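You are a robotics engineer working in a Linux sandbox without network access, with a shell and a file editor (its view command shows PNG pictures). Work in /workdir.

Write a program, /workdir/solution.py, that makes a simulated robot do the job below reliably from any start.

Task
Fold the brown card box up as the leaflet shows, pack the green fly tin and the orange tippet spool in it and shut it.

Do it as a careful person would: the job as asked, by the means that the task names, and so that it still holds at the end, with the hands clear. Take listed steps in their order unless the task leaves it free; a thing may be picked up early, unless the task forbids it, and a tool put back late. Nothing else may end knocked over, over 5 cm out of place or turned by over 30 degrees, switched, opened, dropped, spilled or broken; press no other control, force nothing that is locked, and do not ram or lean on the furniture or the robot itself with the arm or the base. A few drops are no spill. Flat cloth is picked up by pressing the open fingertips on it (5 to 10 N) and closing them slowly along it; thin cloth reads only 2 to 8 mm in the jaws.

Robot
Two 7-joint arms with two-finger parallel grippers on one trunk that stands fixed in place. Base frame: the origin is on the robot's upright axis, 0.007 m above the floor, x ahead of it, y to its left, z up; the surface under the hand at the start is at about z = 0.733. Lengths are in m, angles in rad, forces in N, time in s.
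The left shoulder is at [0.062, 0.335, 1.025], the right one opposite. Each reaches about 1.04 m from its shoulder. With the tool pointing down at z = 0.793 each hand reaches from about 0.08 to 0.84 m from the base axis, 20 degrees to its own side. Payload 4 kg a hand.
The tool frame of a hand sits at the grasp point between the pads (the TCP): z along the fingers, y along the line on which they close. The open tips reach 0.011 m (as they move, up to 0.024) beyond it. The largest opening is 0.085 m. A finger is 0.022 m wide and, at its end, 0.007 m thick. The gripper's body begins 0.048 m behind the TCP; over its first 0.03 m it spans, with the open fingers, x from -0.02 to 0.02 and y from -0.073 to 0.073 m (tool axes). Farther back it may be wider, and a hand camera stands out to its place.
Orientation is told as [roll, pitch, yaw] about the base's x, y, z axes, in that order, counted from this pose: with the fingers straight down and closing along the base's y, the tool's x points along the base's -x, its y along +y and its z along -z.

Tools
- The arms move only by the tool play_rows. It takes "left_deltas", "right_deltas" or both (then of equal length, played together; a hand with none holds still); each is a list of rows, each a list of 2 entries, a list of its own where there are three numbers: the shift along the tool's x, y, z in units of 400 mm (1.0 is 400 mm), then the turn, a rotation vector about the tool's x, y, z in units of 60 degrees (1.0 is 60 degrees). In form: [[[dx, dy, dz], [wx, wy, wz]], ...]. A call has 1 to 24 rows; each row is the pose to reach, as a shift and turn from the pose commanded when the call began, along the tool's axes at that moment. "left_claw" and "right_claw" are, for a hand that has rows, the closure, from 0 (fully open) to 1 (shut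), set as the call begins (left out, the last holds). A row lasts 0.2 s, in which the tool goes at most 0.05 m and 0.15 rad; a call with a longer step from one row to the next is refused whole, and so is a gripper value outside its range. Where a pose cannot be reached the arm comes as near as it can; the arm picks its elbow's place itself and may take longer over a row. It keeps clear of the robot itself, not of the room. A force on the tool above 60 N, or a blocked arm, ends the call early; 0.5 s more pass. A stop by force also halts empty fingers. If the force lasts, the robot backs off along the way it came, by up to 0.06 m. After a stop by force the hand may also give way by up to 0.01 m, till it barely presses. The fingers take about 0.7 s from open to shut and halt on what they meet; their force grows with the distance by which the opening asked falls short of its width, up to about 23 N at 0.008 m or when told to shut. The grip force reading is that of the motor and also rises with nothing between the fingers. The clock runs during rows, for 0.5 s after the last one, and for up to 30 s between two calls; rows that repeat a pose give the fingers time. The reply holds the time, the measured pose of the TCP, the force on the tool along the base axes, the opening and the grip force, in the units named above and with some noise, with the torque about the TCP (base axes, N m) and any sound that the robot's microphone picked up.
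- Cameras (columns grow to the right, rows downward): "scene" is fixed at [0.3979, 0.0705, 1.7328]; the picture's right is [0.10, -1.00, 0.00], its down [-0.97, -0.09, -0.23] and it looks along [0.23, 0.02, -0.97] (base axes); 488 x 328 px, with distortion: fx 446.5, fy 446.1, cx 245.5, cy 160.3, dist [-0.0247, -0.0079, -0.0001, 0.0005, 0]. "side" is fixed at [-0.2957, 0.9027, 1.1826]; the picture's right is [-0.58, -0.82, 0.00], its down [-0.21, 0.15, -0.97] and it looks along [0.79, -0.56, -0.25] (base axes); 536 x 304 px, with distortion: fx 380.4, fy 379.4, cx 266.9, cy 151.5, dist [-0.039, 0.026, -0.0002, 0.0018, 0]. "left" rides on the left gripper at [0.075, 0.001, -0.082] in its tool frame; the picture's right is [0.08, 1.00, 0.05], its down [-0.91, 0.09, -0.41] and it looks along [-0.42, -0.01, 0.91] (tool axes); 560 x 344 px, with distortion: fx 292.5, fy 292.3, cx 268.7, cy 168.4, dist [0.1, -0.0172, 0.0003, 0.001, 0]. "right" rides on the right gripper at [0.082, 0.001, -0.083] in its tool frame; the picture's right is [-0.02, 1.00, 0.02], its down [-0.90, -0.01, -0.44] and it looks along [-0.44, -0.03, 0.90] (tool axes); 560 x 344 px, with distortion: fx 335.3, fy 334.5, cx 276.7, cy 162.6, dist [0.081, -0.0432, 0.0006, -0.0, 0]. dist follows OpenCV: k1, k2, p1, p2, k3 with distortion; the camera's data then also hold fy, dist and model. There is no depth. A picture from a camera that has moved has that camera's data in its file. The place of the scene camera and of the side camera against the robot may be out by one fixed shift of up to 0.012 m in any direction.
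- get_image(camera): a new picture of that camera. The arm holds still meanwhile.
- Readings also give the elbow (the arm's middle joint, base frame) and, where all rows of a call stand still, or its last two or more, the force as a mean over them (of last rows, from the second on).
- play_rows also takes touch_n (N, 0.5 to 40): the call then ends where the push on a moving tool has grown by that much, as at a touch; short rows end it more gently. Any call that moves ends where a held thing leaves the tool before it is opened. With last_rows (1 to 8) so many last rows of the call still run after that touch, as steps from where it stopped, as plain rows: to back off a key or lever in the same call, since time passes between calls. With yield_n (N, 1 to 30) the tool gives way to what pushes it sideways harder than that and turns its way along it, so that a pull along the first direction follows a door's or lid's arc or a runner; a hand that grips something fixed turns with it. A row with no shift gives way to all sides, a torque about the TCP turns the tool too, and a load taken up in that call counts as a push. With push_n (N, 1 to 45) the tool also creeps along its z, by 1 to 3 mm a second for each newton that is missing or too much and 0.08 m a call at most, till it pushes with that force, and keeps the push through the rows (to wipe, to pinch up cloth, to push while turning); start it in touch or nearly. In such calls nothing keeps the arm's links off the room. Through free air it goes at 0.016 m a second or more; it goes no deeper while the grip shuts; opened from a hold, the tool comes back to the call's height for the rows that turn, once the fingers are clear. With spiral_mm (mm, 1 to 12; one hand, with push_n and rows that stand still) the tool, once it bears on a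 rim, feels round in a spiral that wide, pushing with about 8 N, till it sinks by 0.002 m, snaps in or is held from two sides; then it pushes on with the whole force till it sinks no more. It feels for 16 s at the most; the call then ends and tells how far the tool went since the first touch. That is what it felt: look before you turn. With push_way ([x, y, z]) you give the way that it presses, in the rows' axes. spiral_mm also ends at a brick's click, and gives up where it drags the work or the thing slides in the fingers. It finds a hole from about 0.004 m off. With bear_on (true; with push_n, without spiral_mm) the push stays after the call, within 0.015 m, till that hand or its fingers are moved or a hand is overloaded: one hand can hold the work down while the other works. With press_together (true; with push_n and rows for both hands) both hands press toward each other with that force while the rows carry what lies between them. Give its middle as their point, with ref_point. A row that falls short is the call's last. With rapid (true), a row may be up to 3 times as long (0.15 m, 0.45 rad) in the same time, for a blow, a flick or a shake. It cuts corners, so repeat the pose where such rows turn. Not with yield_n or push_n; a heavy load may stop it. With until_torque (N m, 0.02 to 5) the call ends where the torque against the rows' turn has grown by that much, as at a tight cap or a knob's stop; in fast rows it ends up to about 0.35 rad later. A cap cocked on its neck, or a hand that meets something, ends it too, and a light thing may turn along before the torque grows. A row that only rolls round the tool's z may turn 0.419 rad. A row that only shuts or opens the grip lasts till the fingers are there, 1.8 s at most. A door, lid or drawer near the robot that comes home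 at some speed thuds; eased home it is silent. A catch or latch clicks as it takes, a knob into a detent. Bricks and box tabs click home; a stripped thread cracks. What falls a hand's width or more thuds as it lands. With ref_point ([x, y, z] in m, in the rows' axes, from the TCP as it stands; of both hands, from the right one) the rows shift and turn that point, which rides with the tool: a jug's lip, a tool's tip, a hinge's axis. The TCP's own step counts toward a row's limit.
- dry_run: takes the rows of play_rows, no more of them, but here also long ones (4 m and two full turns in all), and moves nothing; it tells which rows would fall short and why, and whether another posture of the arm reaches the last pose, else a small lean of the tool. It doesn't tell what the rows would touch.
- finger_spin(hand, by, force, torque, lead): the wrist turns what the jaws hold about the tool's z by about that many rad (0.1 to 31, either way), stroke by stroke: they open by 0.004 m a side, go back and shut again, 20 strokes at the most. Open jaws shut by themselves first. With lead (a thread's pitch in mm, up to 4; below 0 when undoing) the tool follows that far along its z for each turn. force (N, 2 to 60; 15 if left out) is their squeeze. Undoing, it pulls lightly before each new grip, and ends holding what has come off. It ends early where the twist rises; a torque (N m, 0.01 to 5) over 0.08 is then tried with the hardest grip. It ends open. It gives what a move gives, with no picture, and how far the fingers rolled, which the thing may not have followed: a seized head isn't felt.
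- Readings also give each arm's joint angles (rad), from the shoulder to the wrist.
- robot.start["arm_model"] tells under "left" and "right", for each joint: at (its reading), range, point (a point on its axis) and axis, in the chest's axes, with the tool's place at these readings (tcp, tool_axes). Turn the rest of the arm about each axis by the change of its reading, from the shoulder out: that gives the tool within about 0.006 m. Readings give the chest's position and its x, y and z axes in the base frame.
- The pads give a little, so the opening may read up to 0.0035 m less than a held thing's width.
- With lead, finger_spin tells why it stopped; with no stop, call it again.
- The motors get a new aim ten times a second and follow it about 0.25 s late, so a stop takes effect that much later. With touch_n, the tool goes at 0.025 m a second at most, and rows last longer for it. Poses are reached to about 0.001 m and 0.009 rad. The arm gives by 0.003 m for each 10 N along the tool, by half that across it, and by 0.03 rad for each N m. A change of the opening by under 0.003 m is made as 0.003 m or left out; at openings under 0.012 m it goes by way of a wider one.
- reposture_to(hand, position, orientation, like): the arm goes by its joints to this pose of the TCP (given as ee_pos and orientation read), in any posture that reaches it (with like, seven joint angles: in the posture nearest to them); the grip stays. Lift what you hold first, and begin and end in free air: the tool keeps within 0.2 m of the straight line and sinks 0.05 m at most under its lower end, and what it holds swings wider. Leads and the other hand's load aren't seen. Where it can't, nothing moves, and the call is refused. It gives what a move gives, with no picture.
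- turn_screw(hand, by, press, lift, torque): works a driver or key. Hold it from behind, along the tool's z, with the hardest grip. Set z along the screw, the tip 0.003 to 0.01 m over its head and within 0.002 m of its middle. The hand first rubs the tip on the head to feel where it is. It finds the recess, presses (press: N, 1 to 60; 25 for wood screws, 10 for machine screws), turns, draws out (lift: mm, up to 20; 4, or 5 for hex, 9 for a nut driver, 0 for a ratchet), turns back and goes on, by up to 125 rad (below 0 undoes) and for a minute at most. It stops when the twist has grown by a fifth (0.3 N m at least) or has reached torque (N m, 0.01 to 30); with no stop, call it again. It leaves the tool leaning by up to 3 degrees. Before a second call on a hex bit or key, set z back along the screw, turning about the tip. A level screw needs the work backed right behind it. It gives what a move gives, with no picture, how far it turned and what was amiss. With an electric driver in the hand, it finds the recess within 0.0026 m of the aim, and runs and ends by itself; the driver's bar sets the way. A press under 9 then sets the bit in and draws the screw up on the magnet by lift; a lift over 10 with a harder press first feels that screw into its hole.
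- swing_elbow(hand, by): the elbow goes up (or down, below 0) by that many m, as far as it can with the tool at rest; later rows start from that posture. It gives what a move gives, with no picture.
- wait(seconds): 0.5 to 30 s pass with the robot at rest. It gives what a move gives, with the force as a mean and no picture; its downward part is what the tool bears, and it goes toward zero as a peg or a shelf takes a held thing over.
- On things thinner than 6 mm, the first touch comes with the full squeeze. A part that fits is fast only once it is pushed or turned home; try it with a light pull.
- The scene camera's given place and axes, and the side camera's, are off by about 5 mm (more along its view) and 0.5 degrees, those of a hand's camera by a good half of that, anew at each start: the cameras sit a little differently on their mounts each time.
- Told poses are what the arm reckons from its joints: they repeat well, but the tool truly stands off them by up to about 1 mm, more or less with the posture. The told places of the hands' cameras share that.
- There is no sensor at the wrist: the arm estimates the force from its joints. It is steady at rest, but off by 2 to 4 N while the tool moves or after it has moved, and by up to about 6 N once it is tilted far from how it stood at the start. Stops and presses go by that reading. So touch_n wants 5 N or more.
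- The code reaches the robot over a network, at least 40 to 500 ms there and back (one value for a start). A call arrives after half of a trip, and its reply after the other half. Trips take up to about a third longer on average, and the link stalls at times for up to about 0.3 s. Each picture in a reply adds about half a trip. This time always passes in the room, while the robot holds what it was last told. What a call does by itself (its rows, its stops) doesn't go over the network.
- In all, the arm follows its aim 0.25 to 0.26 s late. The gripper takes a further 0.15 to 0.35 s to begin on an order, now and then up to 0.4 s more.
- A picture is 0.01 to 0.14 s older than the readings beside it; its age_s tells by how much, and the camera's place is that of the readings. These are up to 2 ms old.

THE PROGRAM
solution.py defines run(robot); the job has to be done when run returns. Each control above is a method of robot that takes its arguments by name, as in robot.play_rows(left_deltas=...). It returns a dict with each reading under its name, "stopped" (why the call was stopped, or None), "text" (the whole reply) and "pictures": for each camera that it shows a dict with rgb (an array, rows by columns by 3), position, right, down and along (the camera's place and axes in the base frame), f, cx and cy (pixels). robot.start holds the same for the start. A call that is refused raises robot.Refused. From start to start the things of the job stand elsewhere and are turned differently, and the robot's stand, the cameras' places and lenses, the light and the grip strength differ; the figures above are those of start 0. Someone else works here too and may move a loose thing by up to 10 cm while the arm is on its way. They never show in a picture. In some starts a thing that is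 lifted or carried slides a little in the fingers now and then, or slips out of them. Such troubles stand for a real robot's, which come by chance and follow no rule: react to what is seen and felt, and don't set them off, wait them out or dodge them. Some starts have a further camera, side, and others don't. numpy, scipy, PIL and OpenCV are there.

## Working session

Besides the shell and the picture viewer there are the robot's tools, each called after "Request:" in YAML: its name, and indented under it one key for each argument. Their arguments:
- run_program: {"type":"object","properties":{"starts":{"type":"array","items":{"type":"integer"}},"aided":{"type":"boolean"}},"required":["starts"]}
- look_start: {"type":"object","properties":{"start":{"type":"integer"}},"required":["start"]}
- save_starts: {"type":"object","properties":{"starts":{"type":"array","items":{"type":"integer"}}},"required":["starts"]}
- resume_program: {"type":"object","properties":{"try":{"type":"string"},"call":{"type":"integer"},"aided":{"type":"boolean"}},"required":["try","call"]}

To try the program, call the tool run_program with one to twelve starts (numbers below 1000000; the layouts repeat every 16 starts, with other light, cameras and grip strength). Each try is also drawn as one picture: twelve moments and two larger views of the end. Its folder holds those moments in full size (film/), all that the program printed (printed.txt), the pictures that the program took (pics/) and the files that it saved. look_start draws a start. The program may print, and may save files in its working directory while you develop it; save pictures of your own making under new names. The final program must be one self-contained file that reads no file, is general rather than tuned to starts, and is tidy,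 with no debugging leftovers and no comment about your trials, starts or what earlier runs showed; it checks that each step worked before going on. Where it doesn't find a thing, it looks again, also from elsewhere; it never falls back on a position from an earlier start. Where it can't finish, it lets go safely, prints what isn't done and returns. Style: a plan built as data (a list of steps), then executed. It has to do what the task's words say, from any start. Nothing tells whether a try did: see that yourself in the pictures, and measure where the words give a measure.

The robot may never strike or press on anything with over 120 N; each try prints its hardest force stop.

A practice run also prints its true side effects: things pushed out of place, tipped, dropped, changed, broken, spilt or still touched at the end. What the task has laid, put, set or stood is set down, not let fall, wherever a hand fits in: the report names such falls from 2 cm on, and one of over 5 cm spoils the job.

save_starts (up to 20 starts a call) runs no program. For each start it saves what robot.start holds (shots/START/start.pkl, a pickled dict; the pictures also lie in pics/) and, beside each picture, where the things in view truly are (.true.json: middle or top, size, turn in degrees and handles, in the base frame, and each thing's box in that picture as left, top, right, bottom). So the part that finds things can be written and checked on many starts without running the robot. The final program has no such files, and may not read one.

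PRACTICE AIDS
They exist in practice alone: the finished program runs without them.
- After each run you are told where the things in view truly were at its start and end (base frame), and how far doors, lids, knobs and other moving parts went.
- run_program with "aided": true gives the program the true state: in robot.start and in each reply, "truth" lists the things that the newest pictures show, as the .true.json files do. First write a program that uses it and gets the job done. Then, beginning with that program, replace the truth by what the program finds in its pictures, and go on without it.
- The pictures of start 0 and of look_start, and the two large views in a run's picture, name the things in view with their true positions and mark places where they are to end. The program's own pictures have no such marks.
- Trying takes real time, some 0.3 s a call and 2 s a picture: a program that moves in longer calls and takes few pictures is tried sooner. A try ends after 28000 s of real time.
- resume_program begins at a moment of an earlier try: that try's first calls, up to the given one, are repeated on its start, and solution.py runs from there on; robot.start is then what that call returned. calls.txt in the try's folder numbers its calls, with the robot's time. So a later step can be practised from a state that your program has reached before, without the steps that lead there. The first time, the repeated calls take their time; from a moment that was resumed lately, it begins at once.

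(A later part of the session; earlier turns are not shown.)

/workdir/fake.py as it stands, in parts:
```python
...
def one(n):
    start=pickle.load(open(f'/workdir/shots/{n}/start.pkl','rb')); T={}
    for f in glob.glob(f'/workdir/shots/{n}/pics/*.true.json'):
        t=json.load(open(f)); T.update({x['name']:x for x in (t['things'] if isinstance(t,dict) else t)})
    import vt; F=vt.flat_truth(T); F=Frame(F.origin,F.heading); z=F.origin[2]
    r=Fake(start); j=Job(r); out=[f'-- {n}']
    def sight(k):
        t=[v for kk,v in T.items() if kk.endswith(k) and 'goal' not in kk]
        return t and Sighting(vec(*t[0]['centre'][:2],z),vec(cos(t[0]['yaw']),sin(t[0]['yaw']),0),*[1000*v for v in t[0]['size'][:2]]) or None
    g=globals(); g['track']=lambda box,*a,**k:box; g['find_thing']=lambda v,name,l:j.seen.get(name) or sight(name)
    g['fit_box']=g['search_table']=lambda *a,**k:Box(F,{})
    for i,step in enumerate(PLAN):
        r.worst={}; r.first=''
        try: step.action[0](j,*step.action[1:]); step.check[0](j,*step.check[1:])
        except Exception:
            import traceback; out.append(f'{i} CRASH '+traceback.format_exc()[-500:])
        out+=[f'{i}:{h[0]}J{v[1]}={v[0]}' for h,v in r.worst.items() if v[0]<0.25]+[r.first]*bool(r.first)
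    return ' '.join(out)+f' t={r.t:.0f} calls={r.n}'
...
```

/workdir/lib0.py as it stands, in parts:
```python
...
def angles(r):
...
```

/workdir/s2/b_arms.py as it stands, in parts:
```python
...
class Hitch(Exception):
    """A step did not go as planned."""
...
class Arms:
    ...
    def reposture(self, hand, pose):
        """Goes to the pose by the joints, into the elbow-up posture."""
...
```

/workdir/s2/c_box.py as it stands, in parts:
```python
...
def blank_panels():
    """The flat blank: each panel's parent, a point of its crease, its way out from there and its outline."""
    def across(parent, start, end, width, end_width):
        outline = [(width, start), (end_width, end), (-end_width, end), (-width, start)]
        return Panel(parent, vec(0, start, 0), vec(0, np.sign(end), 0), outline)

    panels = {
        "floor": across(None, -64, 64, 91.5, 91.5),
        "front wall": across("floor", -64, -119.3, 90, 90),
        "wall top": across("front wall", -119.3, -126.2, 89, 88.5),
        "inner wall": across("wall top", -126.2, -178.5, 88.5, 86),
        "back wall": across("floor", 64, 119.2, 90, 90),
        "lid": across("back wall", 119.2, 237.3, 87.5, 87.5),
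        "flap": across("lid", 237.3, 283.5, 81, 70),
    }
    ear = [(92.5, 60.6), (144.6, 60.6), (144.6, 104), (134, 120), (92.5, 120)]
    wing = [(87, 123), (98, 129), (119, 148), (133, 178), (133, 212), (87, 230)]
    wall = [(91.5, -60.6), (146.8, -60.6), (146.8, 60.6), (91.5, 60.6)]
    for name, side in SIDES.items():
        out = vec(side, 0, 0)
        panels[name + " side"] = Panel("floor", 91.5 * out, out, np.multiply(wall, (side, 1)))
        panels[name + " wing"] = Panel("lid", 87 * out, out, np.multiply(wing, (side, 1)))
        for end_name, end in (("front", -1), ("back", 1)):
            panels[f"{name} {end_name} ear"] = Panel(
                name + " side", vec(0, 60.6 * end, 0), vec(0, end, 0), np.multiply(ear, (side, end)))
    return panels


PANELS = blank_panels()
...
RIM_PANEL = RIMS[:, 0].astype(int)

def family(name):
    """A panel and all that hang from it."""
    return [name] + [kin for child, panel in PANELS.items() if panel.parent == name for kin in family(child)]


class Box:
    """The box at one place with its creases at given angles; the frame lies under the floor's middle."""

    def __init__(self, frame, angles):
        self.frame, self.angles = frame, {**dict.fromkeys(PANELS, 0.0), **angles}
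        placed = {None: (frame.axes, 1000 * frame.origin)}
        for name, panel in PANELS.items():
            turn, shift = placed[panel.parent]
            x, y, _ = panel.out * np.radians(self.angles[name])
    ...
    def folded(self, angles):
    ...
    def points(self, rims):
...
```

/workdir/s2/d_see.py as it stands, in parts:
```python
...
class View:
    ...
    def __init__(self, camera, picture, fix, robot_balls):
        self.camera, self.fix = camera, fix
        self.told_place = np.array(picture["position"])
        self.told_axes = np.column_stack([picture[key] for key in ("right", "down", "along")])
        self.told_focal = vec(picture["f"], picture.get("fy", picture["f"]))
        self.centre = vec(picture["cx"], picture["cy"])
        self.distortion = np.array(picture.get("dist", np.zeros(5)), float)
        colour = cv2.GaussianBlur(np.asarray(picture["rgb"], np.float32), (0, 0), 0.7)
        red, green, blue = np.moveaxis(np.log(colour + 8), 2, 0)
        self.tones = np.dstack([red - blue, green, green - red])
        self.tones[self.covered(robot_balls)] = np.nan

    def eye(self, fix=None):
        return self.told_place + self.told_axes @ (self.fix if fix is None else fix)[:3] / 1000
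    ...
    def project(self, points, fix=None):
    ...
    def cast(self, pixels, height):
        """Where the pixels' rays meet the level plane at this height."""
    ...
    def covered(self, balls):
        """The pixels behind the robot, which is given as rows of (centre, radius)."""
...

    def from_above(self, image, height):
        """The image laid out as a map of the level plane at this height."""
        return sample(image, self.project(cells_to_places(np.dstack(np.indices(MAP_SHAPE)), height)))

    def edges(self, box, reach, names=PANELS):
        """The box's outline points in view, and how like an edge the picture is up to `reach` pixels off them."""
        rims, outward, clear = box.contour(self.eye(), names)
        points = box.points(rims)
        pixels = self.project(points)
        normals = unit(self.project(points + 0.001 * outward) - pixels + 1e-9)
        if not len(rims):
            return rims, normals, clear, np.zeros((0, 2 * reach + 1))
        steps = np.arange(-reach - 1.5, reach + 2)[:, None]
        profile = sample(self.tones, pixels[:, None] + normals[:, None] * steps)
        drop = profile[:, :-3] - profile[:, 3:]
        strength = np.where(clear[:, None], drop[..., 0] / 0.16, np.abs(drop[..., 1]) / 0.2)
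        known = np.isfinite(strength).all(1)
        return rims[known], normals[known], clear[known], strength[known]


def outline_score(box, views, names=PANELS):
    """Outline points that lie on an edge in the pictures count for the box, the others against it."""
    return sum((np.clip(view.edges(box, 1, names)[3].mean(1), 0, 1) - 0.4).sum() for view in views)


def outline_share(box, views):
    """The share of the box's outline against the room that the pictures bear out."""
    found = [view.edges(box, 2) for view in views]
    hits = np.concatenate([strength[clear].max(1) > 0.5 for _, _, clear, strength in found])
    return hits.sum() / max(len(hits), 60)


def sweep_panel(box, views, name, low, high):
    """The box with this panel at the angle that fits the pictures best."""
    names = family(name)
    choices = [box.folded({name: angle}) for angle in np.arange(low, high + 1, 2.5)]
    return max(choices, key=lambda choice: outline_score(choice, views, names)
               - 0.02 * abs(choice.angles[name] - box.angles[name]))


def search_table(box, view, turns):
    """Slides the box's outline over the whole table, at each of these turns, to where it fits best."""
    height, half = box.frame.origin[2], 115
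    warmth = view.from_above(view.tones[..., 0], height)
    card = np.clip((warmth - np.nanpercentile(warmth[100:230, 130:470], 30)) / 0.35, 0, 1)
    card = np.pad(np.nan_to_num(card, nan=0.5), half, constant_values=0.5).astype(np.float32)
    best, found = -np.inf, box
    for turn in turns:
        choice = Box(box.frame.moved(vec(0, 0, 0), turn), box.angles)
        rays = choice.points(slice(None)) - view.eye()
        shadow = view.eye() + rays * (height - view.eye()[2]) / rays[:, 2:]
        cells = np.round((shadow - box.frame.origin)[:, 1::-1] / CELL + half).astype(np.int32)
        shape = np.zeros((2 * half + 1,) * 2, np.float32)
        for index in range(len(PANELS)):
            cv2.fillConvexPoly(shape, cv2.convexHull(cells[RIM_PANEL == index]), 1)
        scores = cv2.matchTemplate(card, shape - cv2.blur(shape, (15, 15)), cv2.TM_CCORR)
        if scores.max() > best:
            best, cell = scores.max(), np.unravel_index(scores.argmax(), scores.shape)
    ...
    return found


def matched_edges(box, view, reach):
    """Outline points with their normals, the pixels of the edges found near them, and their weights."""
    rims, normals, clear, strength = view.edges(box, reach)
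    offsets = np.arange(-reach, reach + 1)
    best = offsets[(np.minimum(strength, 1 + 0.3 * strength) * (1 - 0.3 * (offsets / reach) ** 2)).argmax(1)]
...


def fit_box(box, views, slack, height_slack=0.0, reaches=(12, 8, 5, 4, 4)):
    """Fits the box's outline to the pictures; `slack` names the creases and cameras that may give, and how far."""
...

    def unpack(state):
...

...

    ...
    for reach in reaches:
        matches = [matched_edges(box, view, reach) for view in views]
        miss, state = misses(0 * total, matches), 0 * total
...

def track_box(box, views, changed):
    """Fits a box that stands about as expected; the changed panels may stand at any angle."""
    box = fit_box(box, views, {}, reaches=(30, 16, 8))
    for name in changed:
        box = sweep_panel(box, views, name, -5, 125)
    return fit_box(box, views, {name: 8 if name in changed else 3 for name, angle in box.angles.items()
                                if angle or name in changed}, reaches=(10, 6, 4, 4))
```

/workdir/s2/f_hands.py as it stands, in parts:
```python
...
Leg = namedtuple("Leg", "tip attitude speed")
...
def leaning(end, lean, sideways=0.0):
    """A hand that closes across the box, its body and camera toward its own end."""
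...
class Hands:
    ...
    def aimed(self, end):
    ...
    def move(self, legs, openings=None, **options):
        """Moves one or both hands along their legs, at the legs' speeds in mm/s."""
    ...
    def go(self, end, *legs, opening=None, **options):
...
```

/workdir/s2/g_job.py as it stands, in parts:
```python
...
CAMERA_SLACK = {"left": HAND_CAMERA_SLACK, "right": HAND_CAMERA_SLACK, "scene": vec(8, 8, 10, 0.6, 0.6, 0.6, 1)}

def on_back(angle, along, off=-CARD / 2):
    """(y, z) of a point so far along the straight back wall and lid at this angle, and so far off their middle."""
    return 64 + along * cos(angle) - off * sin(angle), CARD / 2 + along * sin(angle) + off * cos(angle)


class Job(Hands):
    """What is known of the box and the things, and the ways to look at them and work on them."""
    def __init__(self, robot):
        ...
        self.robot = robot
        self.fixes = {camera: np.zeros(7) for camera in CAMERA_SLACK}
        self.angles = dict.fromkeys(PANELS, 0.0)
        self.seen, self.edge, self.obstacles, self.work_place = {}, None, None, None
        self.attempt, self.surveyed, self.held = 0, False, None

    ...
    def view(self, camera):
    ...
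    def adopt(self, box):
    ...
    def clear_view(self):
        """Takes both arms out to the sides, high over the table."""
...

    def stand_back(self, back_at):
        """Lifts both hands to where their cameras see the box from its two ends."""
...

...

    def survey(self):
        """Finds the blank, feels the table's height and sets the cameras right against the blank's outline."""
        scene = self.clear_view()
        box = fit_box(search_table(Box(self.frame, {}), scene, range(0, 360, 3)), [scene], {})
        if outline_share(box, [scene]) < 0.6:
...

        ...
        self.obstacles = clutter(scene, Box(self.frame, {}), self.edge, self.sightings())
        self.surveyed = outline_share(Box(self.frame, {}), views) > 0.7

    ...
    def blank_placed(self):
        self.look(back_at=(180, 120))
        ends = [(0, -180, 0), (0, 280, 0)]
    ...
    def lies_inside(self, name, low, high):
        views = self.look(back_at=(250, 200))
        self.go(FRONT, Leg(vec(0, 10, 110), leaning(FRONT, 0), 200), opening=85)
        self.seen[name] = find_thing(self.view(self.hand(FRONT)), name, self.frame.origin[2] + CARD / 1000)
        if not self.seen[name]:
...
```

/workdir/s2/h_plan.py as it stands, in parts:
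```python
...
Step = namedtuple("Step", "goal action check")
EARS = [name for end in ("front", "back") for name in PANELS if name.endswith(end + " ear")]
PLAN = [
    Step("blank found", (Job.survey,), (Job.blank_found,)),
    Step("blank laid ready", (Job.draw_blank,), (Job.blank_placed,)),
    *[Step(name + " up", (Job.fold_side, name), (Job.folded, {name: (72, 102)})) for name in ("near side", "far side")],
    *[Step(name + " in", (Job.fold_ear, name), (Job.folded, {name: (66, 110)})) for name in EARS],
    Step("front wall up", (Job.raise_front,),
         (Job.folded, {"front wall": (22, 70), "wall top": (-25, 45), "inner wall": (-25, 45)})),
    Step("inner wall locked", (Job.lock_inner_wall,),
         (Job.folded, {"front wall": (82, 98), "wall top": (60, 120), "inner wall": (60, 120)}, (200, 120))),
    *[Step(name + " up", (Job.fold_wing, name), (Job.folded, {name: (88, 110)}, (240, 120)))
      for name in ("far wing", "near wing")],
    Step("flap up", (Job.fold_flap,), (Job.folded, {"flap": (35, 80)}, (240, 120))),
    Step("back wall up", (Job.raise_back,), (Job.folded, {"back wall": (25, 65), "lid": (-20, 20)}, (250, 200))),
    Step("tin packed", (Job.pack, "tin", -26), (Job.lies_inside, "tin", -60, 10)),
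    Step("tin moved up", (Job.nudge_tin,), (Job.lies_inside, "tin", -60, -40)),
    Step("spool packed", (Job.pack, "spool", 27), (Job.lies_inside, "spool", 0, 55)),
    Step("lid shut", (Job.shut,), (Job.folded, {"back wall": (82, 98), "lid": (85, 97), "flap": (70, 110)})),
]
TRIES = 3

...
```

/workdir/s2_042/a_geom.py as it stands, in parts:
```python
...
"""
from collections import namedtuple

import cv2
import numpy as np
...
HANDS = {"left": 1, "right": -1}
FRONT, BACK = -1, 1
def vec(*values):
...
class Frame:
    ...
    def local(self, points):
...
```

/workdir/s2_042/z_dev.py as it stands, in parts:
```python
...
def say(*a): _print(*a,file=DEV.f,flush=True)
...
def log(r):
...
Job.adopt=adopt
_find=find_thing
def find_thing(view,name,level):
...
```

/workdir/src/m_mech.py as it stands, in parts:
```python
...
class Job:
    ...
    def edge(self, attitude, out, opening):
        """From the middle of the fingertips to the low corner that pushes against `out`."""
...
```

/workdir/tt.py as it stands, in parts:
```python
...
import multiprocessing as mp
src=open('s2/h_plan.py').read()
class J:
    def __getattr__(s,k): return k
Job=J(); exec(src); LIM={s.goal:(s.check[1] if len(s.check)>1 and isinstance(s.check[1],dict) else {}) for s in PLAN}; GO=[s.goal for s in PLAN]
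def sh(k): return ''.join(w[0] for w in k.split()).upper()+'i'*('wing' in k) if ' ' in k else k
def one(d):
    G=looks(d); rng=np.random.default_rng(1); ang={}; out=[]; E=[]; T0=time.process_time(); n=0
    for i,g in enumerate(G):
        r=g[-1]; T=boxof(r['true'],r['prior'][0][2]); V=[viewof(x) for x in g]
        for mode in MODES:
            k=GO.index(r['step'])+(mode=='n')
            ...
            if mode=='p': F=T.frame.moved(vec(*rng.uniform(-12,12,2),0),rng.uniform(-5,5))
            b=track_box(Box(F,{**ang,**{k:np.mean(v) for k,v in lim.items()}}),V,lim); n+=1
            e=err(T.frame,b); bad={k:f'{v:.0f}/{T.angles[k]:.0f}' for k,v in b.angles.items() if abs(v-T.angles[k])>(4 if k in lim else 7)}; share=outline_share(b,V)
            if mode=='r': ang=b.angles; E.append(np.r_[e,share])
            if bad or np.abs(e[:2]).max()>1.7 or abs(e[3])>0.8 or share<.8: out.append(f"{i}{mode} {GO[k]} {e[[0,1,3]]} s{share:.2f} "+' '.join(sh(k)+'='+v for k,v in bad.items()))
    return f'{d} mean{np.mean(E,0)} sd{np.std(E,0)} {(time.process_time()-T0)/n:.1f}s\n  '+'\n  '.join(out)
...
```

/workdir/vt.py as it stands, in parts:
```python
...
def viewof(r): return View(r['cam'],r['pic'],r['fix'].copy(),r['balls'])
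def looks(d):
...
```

View /tmp/m.png

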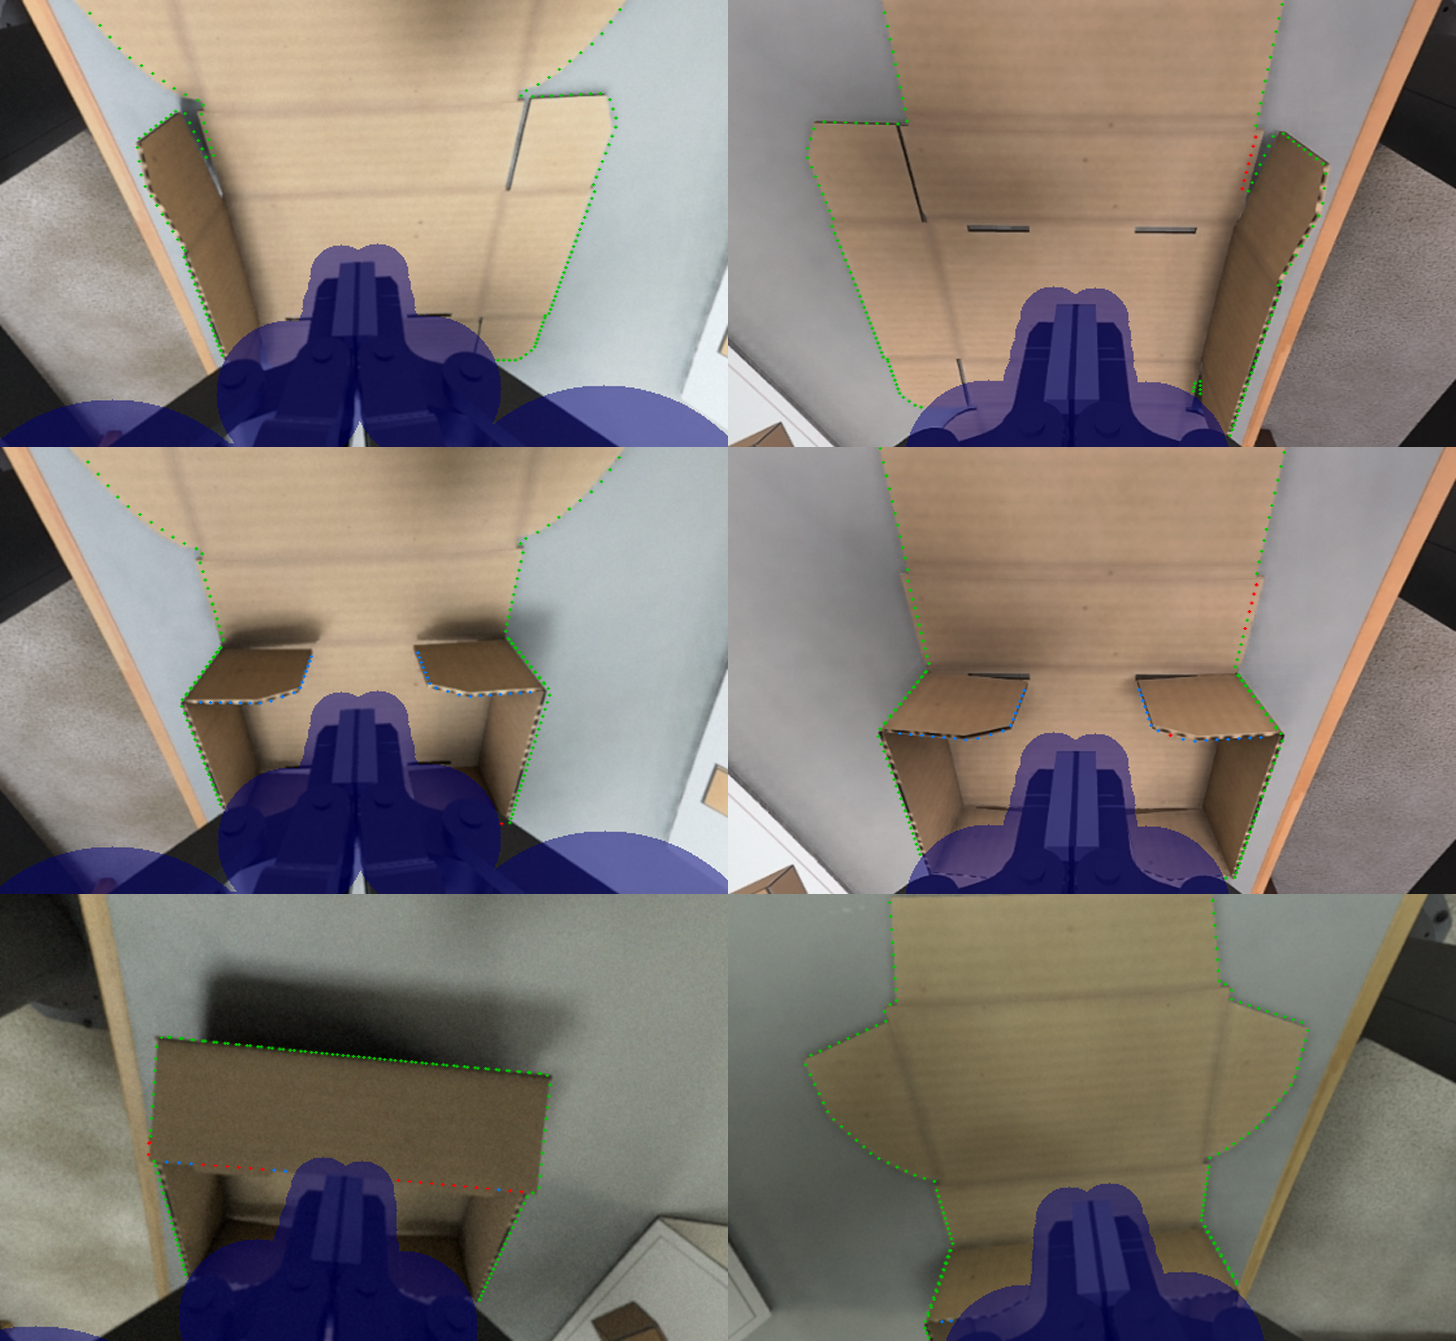

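```bash
cd /workdir && python3 - <<'E'
p='s2/c_box.py';s=open(p).read()
s=s.replace('across("floor", -64, -119.3, 90, 90)','across("floor", -64, -119.3, 92.5, 92.5)')
open(p,'w').write(s)
p='s2/d_see.py';s=open(p).read()
s=s[:s.index("\n\ndef track_box")]
s=s.replace('''    def from_above(self''','''    def keep_to_table(self, edge):
        """Blanks what lies beyond the table's edge, and tells card (1) from the grey top (-1) in the rest."""
        pixels = np.indices(self.tones.shape[:2])[::-1].reshape(2, -1).T
        beyond = edge.local(self.cast(pixels, edge.origin[2]))[:, 0] > 0
        self.tones[beyond.reshape(self.tones.shape[:2])] = np.nan
        warmth = self.tones[::2, ::2, 0]
        self.card = np.nan_to_num(np.clip((warmth - np.nanpercentile(warmth, 10) - 0.22) / 0.08, -1, 1))

    def card_under(self, box):
        """How much more card than table shows where the box would stand in the picture."""
        shape = np.zeros(self.card.shape, np.uint8)
        pixels = np.round(self.project(box.points(slice(None))) / 2).clip(-2000, 2000).astype(np.int32)
        for index in range(len(PANELS)):
            cv2.fillConvexPoly(shape, cv2.convexHull(pixels[RIM_PANEL == index]), 1)
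        return (self.card * shape).sum()

    def from_above(self''')
s=s.replace("""        self.tones[self.covered(robot_balls)] = np.nan
""","""        self.tones[self.covered(robot_balls)] = np.nan
        self.card = None
""")
s=s.replace("""        known = np.isfinite(strength).all(1)
        return rims[known], normals[known], clear[known], strength[known]""","""        known = np.isfinite(strength[:, max(reach - 3, 0):reach + 4]).all(1)
        return rims[known], normals[known], clear[known], np.nan_to_num(strength[known])""")
a=s.index("def sweep_panel");b=s.index("def search_table")
s=s[:a]+'''def sweep_panels(box, views, choices):
    """The box with those of the given angles of its panels that fit the pictures best."""
    def merit(choice):
        return (sum(view.card_under(choice) for view in views) / 25 + outline_score(choice, views, families(choices))
                - 0.04 * sum(abs(choice.angles[name] - box.angles[name]) for name in choices))

    return max((box.folded(dict(zip(choices, angles))) for angles in product(*choices.values())), key=merit)


'''+s[b:]
s=s.replace("def matched_edges(box, view, reach):","def matched_edges(box, view, reach, names):").replace("strength = view.edges(box, reach)\n","strength = view.edges(box, reach, names)\n")
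s=s.replace("reaches=(12, 8, 5, 4, 4)):","reaches=(12, 8, 5, 4, 4), names=PANELS):").replace("matched_edges(box, view, reach) for","matched_edges(box, view, reach, names) for")
s+='''

def track_box(box, views, changed):
    """Fits a box that stands about where it is expected; the changed panels may stand at any angle."""
    loose = families(changed)
    box = fit_box(box, views, {}, reaches=(30, 16, 8), names=set(PANELS) - loose)
    if len(changed) > 1:
        box = sweep_panels(box, views, {name: range(0, 120, 10) for name in changed[:2]})
    for name in changed:
        box = sweep_panels(box, views, {name: np.arange(-15, 125, 2.5)})
    slack = {name: 8 if name in loose else 3 for name in PANELS if box.angles[name] or name in loose}
    return fit_box(box, views, slack, reaches=(10, 6, 4, 4))
'''
open(p,'w').write(s)
p='s2/c_box.py';s=open(p).read()
a=s.index("def family");b=s.index("class Box")
s=s[:a]+'''def families(names):
    """These panels and all that hang from them."""
    children = [child for child, panel in PANELS.items() if panel.parent in names]
    return set(names) | families(children) if children else set(names)


'''+s[b:]
open(p,'w').write(s)
p='s2/a_geom.py';s=open(p).read()
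s=s.replace("from collections import namedtuple\n","from collections import namedtuple\nfrom itertools import product\n");open(p,'w').write(s)
p='s2/h_plan.py';s=open(p).read()
s=s.replace('"wall top": (-25, 45), "inner wall": (-25, 45)','"inner wall": (-25, 55), "wall top": (-35, 45)').replace('"wall top": (60, 120), "inner wall": (60, 120)','"inner wall": (50, 130), "wall top": (50, 130)').replace("(250, 200)","(120, 205)")
open(p,'w').write(s)
s=open('tt.py').read()
s=s.replace("V=[viewof(x) for x in g]\n","V=[viewof(x) for x in g]; [v.keep_to_table(EDGE) for v in V]\n").replace("    G=looks(d);","    EDGE=eval(open(f'runs/{d}/state.txt').readlines()[-1])['job']['edge']; told=set()\n    G=looks(d);").replace("V,lim); n+=1","V,list(lim)); n+=1")
s=s.replace("            if bad or np.abs","            bad={k:v for k,v in bad.items() if k in lim or k not in told}; told|=set(bad) if mode=='r' else set()\n            if bad or np.abs").replace("share<.8","share<.75")
open('tt.py','w').write(s)
E
OMP_NUM_THREADS=1 python3 tt.py prn 042_start10 042_start1 042_start15 | cut -c1-130 | head -50
```

```text
042_start10 mean[ 0.72  0.21  0.   -0.09  0.99] sd[0.18 0.44 0.   0.1  0.01] 0.3s
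  7p front wall up [0.6 0.1 0.1] s0.97 FW=50/45 IW=-4/13
  7r front wall up [0.6 0.1 0.1] s0.97 FW=50/45 IW=-4/13
  7n inner wall locked [0.5 0.3 0.1] s0.99 WT=72/6 IW=113/13
  8p inner wall locked [ 0.5  0.5 -0.2] s1.00 IW=101/89
  8r inner wall locked [ 0.5  0.5 -0.2] s1.00 IW=101/89
  11n back wall up [ 0.9  0.9 -0.2] s1.00 lid=-5/0
  12p back wall up [ 0.5  0.8 -0. ] s1.00 lid=6/1
  12r back wall up [ 0.5  0.8 -0. ] s1.00 lid=6/1
  15n lid shut [ 0.8  0.8 -0.2] s0.99 lid=6/1 flap=52/56
  16p lid shut [ 0.5  0.1 -0. ] s1.00 BW=109/88 lid=65/92
  16r lid shut [ 0.5  0.1 -0. ] s1.00 BW=109/88 lid=65/92
042_start1 mean[ 0.67 -0.44  0.    0.17  0.99] sd[0.15 0.56 0.   0.09 0.02] 0.3s
  8p front wall up [ 0.7 -1.4  0.1] s0.96 FW=52/46 WT=11/3 IW=-8/17
  8r front wall up [ 0.7 -1.4  0.1] s0.96 FW=52/46 WT=11/3 IW=-8/17
  8n inner wall locked [ 0.7 -1.2  0.1] s0.99 WT=72/3 IW=114/17
  9p inner wall locked [0.4 0.  0.1] s1.00 IW=102/89
  9r inner wall locked [0.4 0.  0.1] s1.00 IW=102/89
  13p back wall up [ 0.6 -0.   0.2] s1.00 BW=39/44 lid=8/1
  13r back wall up [ 0.6 -0.   0.2] s1.00 BW=39/44 lid=8/1
  16n lid shut [0.5 0.4 0.2] s1.00 BW=36/44 lid=12/1 flap=48/56
  17p lid shut [ 0.6 -0.   0.2] s1.00 BW=114/88 lid=109/92 flap=80/88
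  17r lid shut [ 0.6 -0.   0.2] s1.00 BW=114/88 lid=109/92 flap=80/88
042_start15 mean[-0.27 -0.61  0.   -0.12  1.  ] sd[0.35 0.25 0.   0.15 0.01] 0.3s
  8p front wall up [-0.5 -0.7 -0.5] s1.00 WT=13/5 IW=-0/14
  8r front wall up [-0.5 -0.7 -0.5] s1.00 WT=13/5 IW=-0/14
  8n inner wall locked [-0.4 -0.5 -0.4] s0.99 WT=66/5 IW=118/14
  9p inner wall locked [-0.8 -0.6 -0.2] s1.00 WT=85/29 IW=13/69
  9r inner wall locked [-0.8 -0.6 -0.2] s1.00 WT=85/29 IW=13/69
  10p inner wall locked [-0.6 -0.5 -0.2] s1.00 WT=84/28 IW=6/65
  10r inner wall locked [-0.6 -0.5 -0.2] s1.00 WT=84/28 IW=6/65
  11p inner wall locked [-0.7 -0.6 -0.1] s1.00 WT=84/28 IW=3/65
  11r inner wall locked [-0.7 -0.6 -0.1] s1.00 WT=84/28 IW=3/65
```

```bash
cd /workdir && python3 - <<'E'
p='s2/d_see.py';s=open(p).read()
a=s.index("def outline_score");b=s.index("def outline_share")
s=s[:a]+'''def outline_score(box, views, names):
    """Outline points off any edge count against the box; those on an edge between card and card count for it."""
    found = [view.edges(box, 1, names) for view in views]
    return sum((np.clip(strength.mean(1), 0, np.where(clear, 0.45, 1)) - 0.45).sum() for _, _, clear, strength in found)


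'''+s[b:]
s=s.replace("""- 0.04 * sum(abs(choice.angles[name] - box.angles[name]) for name in choices))""","""- 0.15 * sum(min(abs(choice.angles[name] - expected[name]), 30) for name in choices))""")
s=s.replace("def sweep_panels(box, views, choices):","def sweep_panels(box, views, choices, expected):")
s=s.replace("    loose = families(changed)\n","    loose, expected = families(changed), box.angles\n").replace("for name in changed[:2]})","for name in changed[:2]}, expected)").replace("np.arange(-15, 125, 2.5)})","np.arange(-15, 125, 2.5)}, expected)")
open(p,'w').write(s)
p='s2/g_job.py';s=open(p).read()
a=s.index("    def stand_back");b=s.index("    def survey")
s=s[:a]+'''    def stand_back(self, viewpoint):
        """Lifts both hands to where their cameras see the box from its two ends."""
        legs = {}
        for end, (y, z, lean) in zip((FRONT, BACK), VIEWPOINTS[viewpoint]):
            here, attitude = self.aimed(end)
            legs[end] = [Leg(vec(*here[:2], max(here[2], z - 20)), attitude, 200), Leg(vec(0, y, z), leaning(end, lean), 240)]
        self.move(legs, {FRONT: 0, BACK: 0})
        for hand in sorted(self.arms.adrift):
            self.arms.reposture(hand, self.arms.aim[hand])

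    def look(self, viewpoint, expected):
        """Finds the box anew, and the angles of the panels that were worked on; if need be from overhead first."""
        box = Box(self.frame, self.angles).folded(expected)
        for lost in (False, True):
            if lost:
                scene = self.clear_view()
                box = fit_box(search_table(box, scene, range(-45, 46, 3)), [scene], {})
                self.frame = box.frame
            self.stand_back(viewpoint)
            views = [self.view(hand) for hand in HANDS]
            for view in views:
                view.keep_to_table(self.edge)
            found = track_box(box, views, list(expected))
            if outline_share(found, views) > 0.85:
                return self.adopt(found)
        raise Hitch("the box is not in sight")

    def folded(self, viewpoint, limits):
        """Whether these panels stand within these angles."""
        self.look(viewpoint, {name: np.mean(span) for name, span in limits.items()})
        return all(low <= self.angles[name] <= high for name, (low, high) in limits.items())

    def locked(self):
        """Whether the front stands as a double wall whose tabs were heard to click."""
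        upright = self.folded("ends", {"front wall": (82, 98), "inner wall": (60, 120), "wall top": (60, 120)})
        if upright:
            self.angles.update(dict.fromkeys(families(["front wall", "near side", "far side"]), 89.0))
        return upright and self.arms.clicks > 0

'''+s[b:]
s=s.replace('''

def on_back''','''VIEWPOINTS = {"tray": [(-100, 120, 10), (100, 120, 10)], "ends": [(-100, 120, 10), (190, 120, 10)],
              "lid": [(-100, 120, 10), (240, 120, 10)], "open": [(-100, 120, 10), (130, 205, 10)],
              "shut": [(-110, 130, 35), (110, 130, 35)]}


def on_back''',1)
s=s.replace("self.look(back_at=(180, 120))",'self.look("ends", {})').replace("views = self.look(back_at=(250, 200))",'self.look("open", {})')
s=s.replace("""        self.go(FRONT, Leg(vec(0, 10, 110), leaning(FRONT, 0), 200), opening=85)
""","""        self.go(FRONT, Leg(vec(0, 10, 110), leaning(FRONT, 0), 200), opening=85)
""")
s=s.replace("""        scene = self.clear_view()
        box = fit_box(search_table(Box(self.frame, {})""","""        self.fixes = {camera: np.zeros(7) for camera in CAMERA_SLACK}
        scene = self.clear_view()
        box = fit_box(search_table(Box(self.frame, {})""")
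s=s.replace("self.surveyed = outline_share(Box(self.frame, {}), views) > 0.7","self.surveyed = min(outline_share(Box(self.frame, {}), [view]) for view in views + [scene]) > 0.6")
open(p,'w').write(s)
p='s2/h_plan.py';s=open(p).read()
a=s.index("PLAN = [");b=s.index("TRIES")
s=s[:a]+'''PLAN = [
    Step("blank found", (Job.survey,), (Job.blank_found,)),
    Step("blank laid ready", (Job.draw_blank,), (Job.blank_placed,)),
    *[Step(name + " up", (Job.fold_side, name), (Job.folded, "tray", {name: (72, 100)}))
      for name in ("near side", "far side")],
    *[Step(name + " in", (Job.fold_ear, name), (Job.folded, "tray", {name: (66, 110)})) for name in EARS],
    Step("front wall up", (Job.raise_front,),
         (Job.folded, "tray", {"front wall": (22, 68), "inner wall": (-25, 55), "wall top": (-35, 45)})),
    Step("inner wall locked", (Job.lock_inner_wall,), (Job.locked,)),
    *[Step(name + " up", (Job.fold_wing, name), (Job.folded, "lid", {name: (88, 106)}))
      for name in ("far wing", "near wing")],
    Step("flap up", (Job.fold_flap,), (Job.folded, "lid", {"flap": (35, 80)})),
    Step("back wall up", (Job.raise_back,), (Job.folded, "open", {"back wall": (25, 65), "lid": (-20, 20)})),
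    Step("tin packed", (Job.pack, "tin", -26), (Job.lies_inside, "tin", -60, 10)),
    Step("tin moved up", (Job.nudge_tin,), (Job.lies_inside, "tin", -60, -40)),
    Step("spool packed", (Job.pack, "spool", 27), (Job.lies_inside, "spool", 0, 55)),
    Step("lid shut", (Job.shut,), (Job.folded, "shut", {"back wall": (81, 96), "lid": (85, 99), "flap": (70, 106)})),
]
'''+s[b:]
open(p,'w').write(s)
s=open('tt.py').read()
s=s.replace("LIM={s.goal:(s.check[1] if len(s.check)>1 and isinstance(s.check[1],dict) else {}) for s in PLAN};","LIM={s.goal:(s.check[-1] if isinstance(s.check[-1],dict) else {}) for s in PLAN}; LIM['inner wall locked']=dict.fromkeys(['front wall','inner wall','wall top'],90);")
open('tt.py','w').write(s)
s=open('fake.py').read().replace("g['track']=","g['outline_share']=lambda *a:1; g['track_box']=");open('fake.py','w').write(s)
s=open('s2/z_dev.py').read()
s=s.replace("_find=find_thing","""_track=track_box
def track_box(box,views,changed):
    b=_track(box,views,changed); s=outline_share(b,views)
    if s<0.93: say(f'   !! share {s:.2f}')
    return b
_find=find_thing""")
open('s2/z_dev.py','w').write(s)
E
OMP_NUM_THREADS=1 python3 tt.py rn 042_start10 042_start1 042_start15 | cut -c1-130 | head -40; python3 fake.py 0 1; TRUTH=0 ./B
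cat > S <<'E'
#!/bin/bash
# summary of run number $1
for d in /workdir/runs/$1_*; do echo "-- $(basename $d): $(awk '/^==/{s=$2} /HITCH|FAIL|CRASH|!!|real|DONE|Error/{printf "[%s] %s; ", s, substr($0,1,100)}' $d/log.txt | tr -s ' ')"; echo "   looks/step: $(awk '/^==/{s=$2} /^   seen/{c[s]++} END{for(k in c) if(c[k]>1) printf "%s:%s ",k,c[k]}' $d/log.txt)"; done
E
cat > V <<'E'
#!/bin/bash
# V rundir step [sed range]
sed -n "/^== $2 /,/^== $(($2+1)) /p" /workdir/runs/$1/log.txt | grep -v -E 'stand_back' | cut -c1-${W:-150} | sed -n "${3:-1,200}p"
E
chmod +x S V
```

```text
042_start10 mean[ 0.72  0.2   0.   -0.08  0.99] sd[0.2  0.46 0.   0.1  0.01] 0.3s
  7r front wall up [0.6 0.1 0.1] s0.97 FW=50/45 IW=-4/13
  7n inner wall locked [0.6 0.4 0.1] s0.99 WT=88/6 IW=104/13
  8r inner wall locked [ 0.5  0.5 -0.2] s1.00 WT=84/90
  11n back wall up [ 0.9  0.9 -0.2] s1.00 lid=-5/0
  12r back wall up [ 0.6  0.8 -0. ] s1.00 lid=6/1
  15n lid shut [ 0.8  0.8 -0.1] s0.99 lid=6/1
042_start1 mean[ 0.67 -0.45  0.    0.17  0.99] sd[0.15 0.56 0.   0.09 0.02] 0.3s
  8r front wall up [ 0.7 -1.4  0.1] s0.96 FW=52/46 WT=9/3 IW=-6/17
  8n inner wall locked [ 0.7 -1.2  0.1] s0.98 WT=90/3 IW=105/17
  13r back wall up [ 0.6 -0.   0.2] s1.00 BW=39/44 lid=8/1
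  16n lid shut [0.6 0.4 0.3] s1.00 BW=38/44 lid=9/1
042_start15 mean[-0.33 -0.61  0.   -0.14  0.99] sd[0.45 0.25 0.   0.17 0.02] 0.3s
  8r front wall up [-0.5 -0.7 -0.5] s1.00 WT=13/5 IW=-0/14
  8n inner wall locked [-0.5 -0.6 -0.4] s0.99 WT=88/5 IW=99/14
  9r inner wall locked [-0.8 -0.6 -0.2] s1.00 WT=85/29 IW=13/69
  10r inner wall locked [-1.3 -0.5 -0.4] s0.94 WT=92/28 IW=2/65
  11r inner wall locked [-0.7 -0.6 -0.1] s1.00 WT=84/28 IW=4/65
-- 0 t=590 calls=301
-- 1 t=571 calls=291
```

```bash
cd /workdir && ls && wc -l s2/*.py && cat B S
```

```text
B
L
S
V
__pycache__
cam.py
e1.py
ex.py
fake.py
fitk.py
lib0.py
lint.py
mont.py
pics
runs
s2
s2_042
shots
solution.py
src
start0
t.py
tr.py
tr2.py
tt.py
v
vt.py
   72 s2/a_geom.py
  150 s2/b_arms.py
  109 s2/c_box.py
  202 s2/d_see.py
  138 s2/e_table.py
  178 s2/f_hands.py
  454 s2/g_job.py
   42 s2/h_plan.py
  130 s2/z_dev.py
 1475 total
#!/bin/bash
# ./B [rundir step] ; env TRUTH=1 LAST=n
cd /workdir
{ cat s2/[a-y]_*.py; echo; echo "USE_TRUTH=${TRUTH:-0}; LAST=${LAST:-99}"
if [ -n "$1" ]; then echo -n "RESUME="; grep "^{'step':$2," runs/$1/state.txt | head -1; grep "^== $2 " runs/$1/log.txt >&2; else echo "RESUME=None"; fi
cat s2/z_dev.py; } > solution.py; python3 -m py_compile solution.py
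python3 lint.py
#!/bin/bash
# summary of run number $1
for d in /workdir/runs/$1_*; do echo "-- $(basename $d): $(awk '/^==/{s=$2} /HITCH|FAIL|CRASH|!!|real|DONE|Error/{printf "[%s] %s; ", s, substr($0,1,100)}' $d/log.txt | tr -s ' ')"; echo "   looks/step: $(awk '/^==/{s=$2} /^   seen/{c[s]++} END{for(k in c) if(c[k]>1) printf "%s:%s ",k,c[k]}' $d/log.txt)"; done
```

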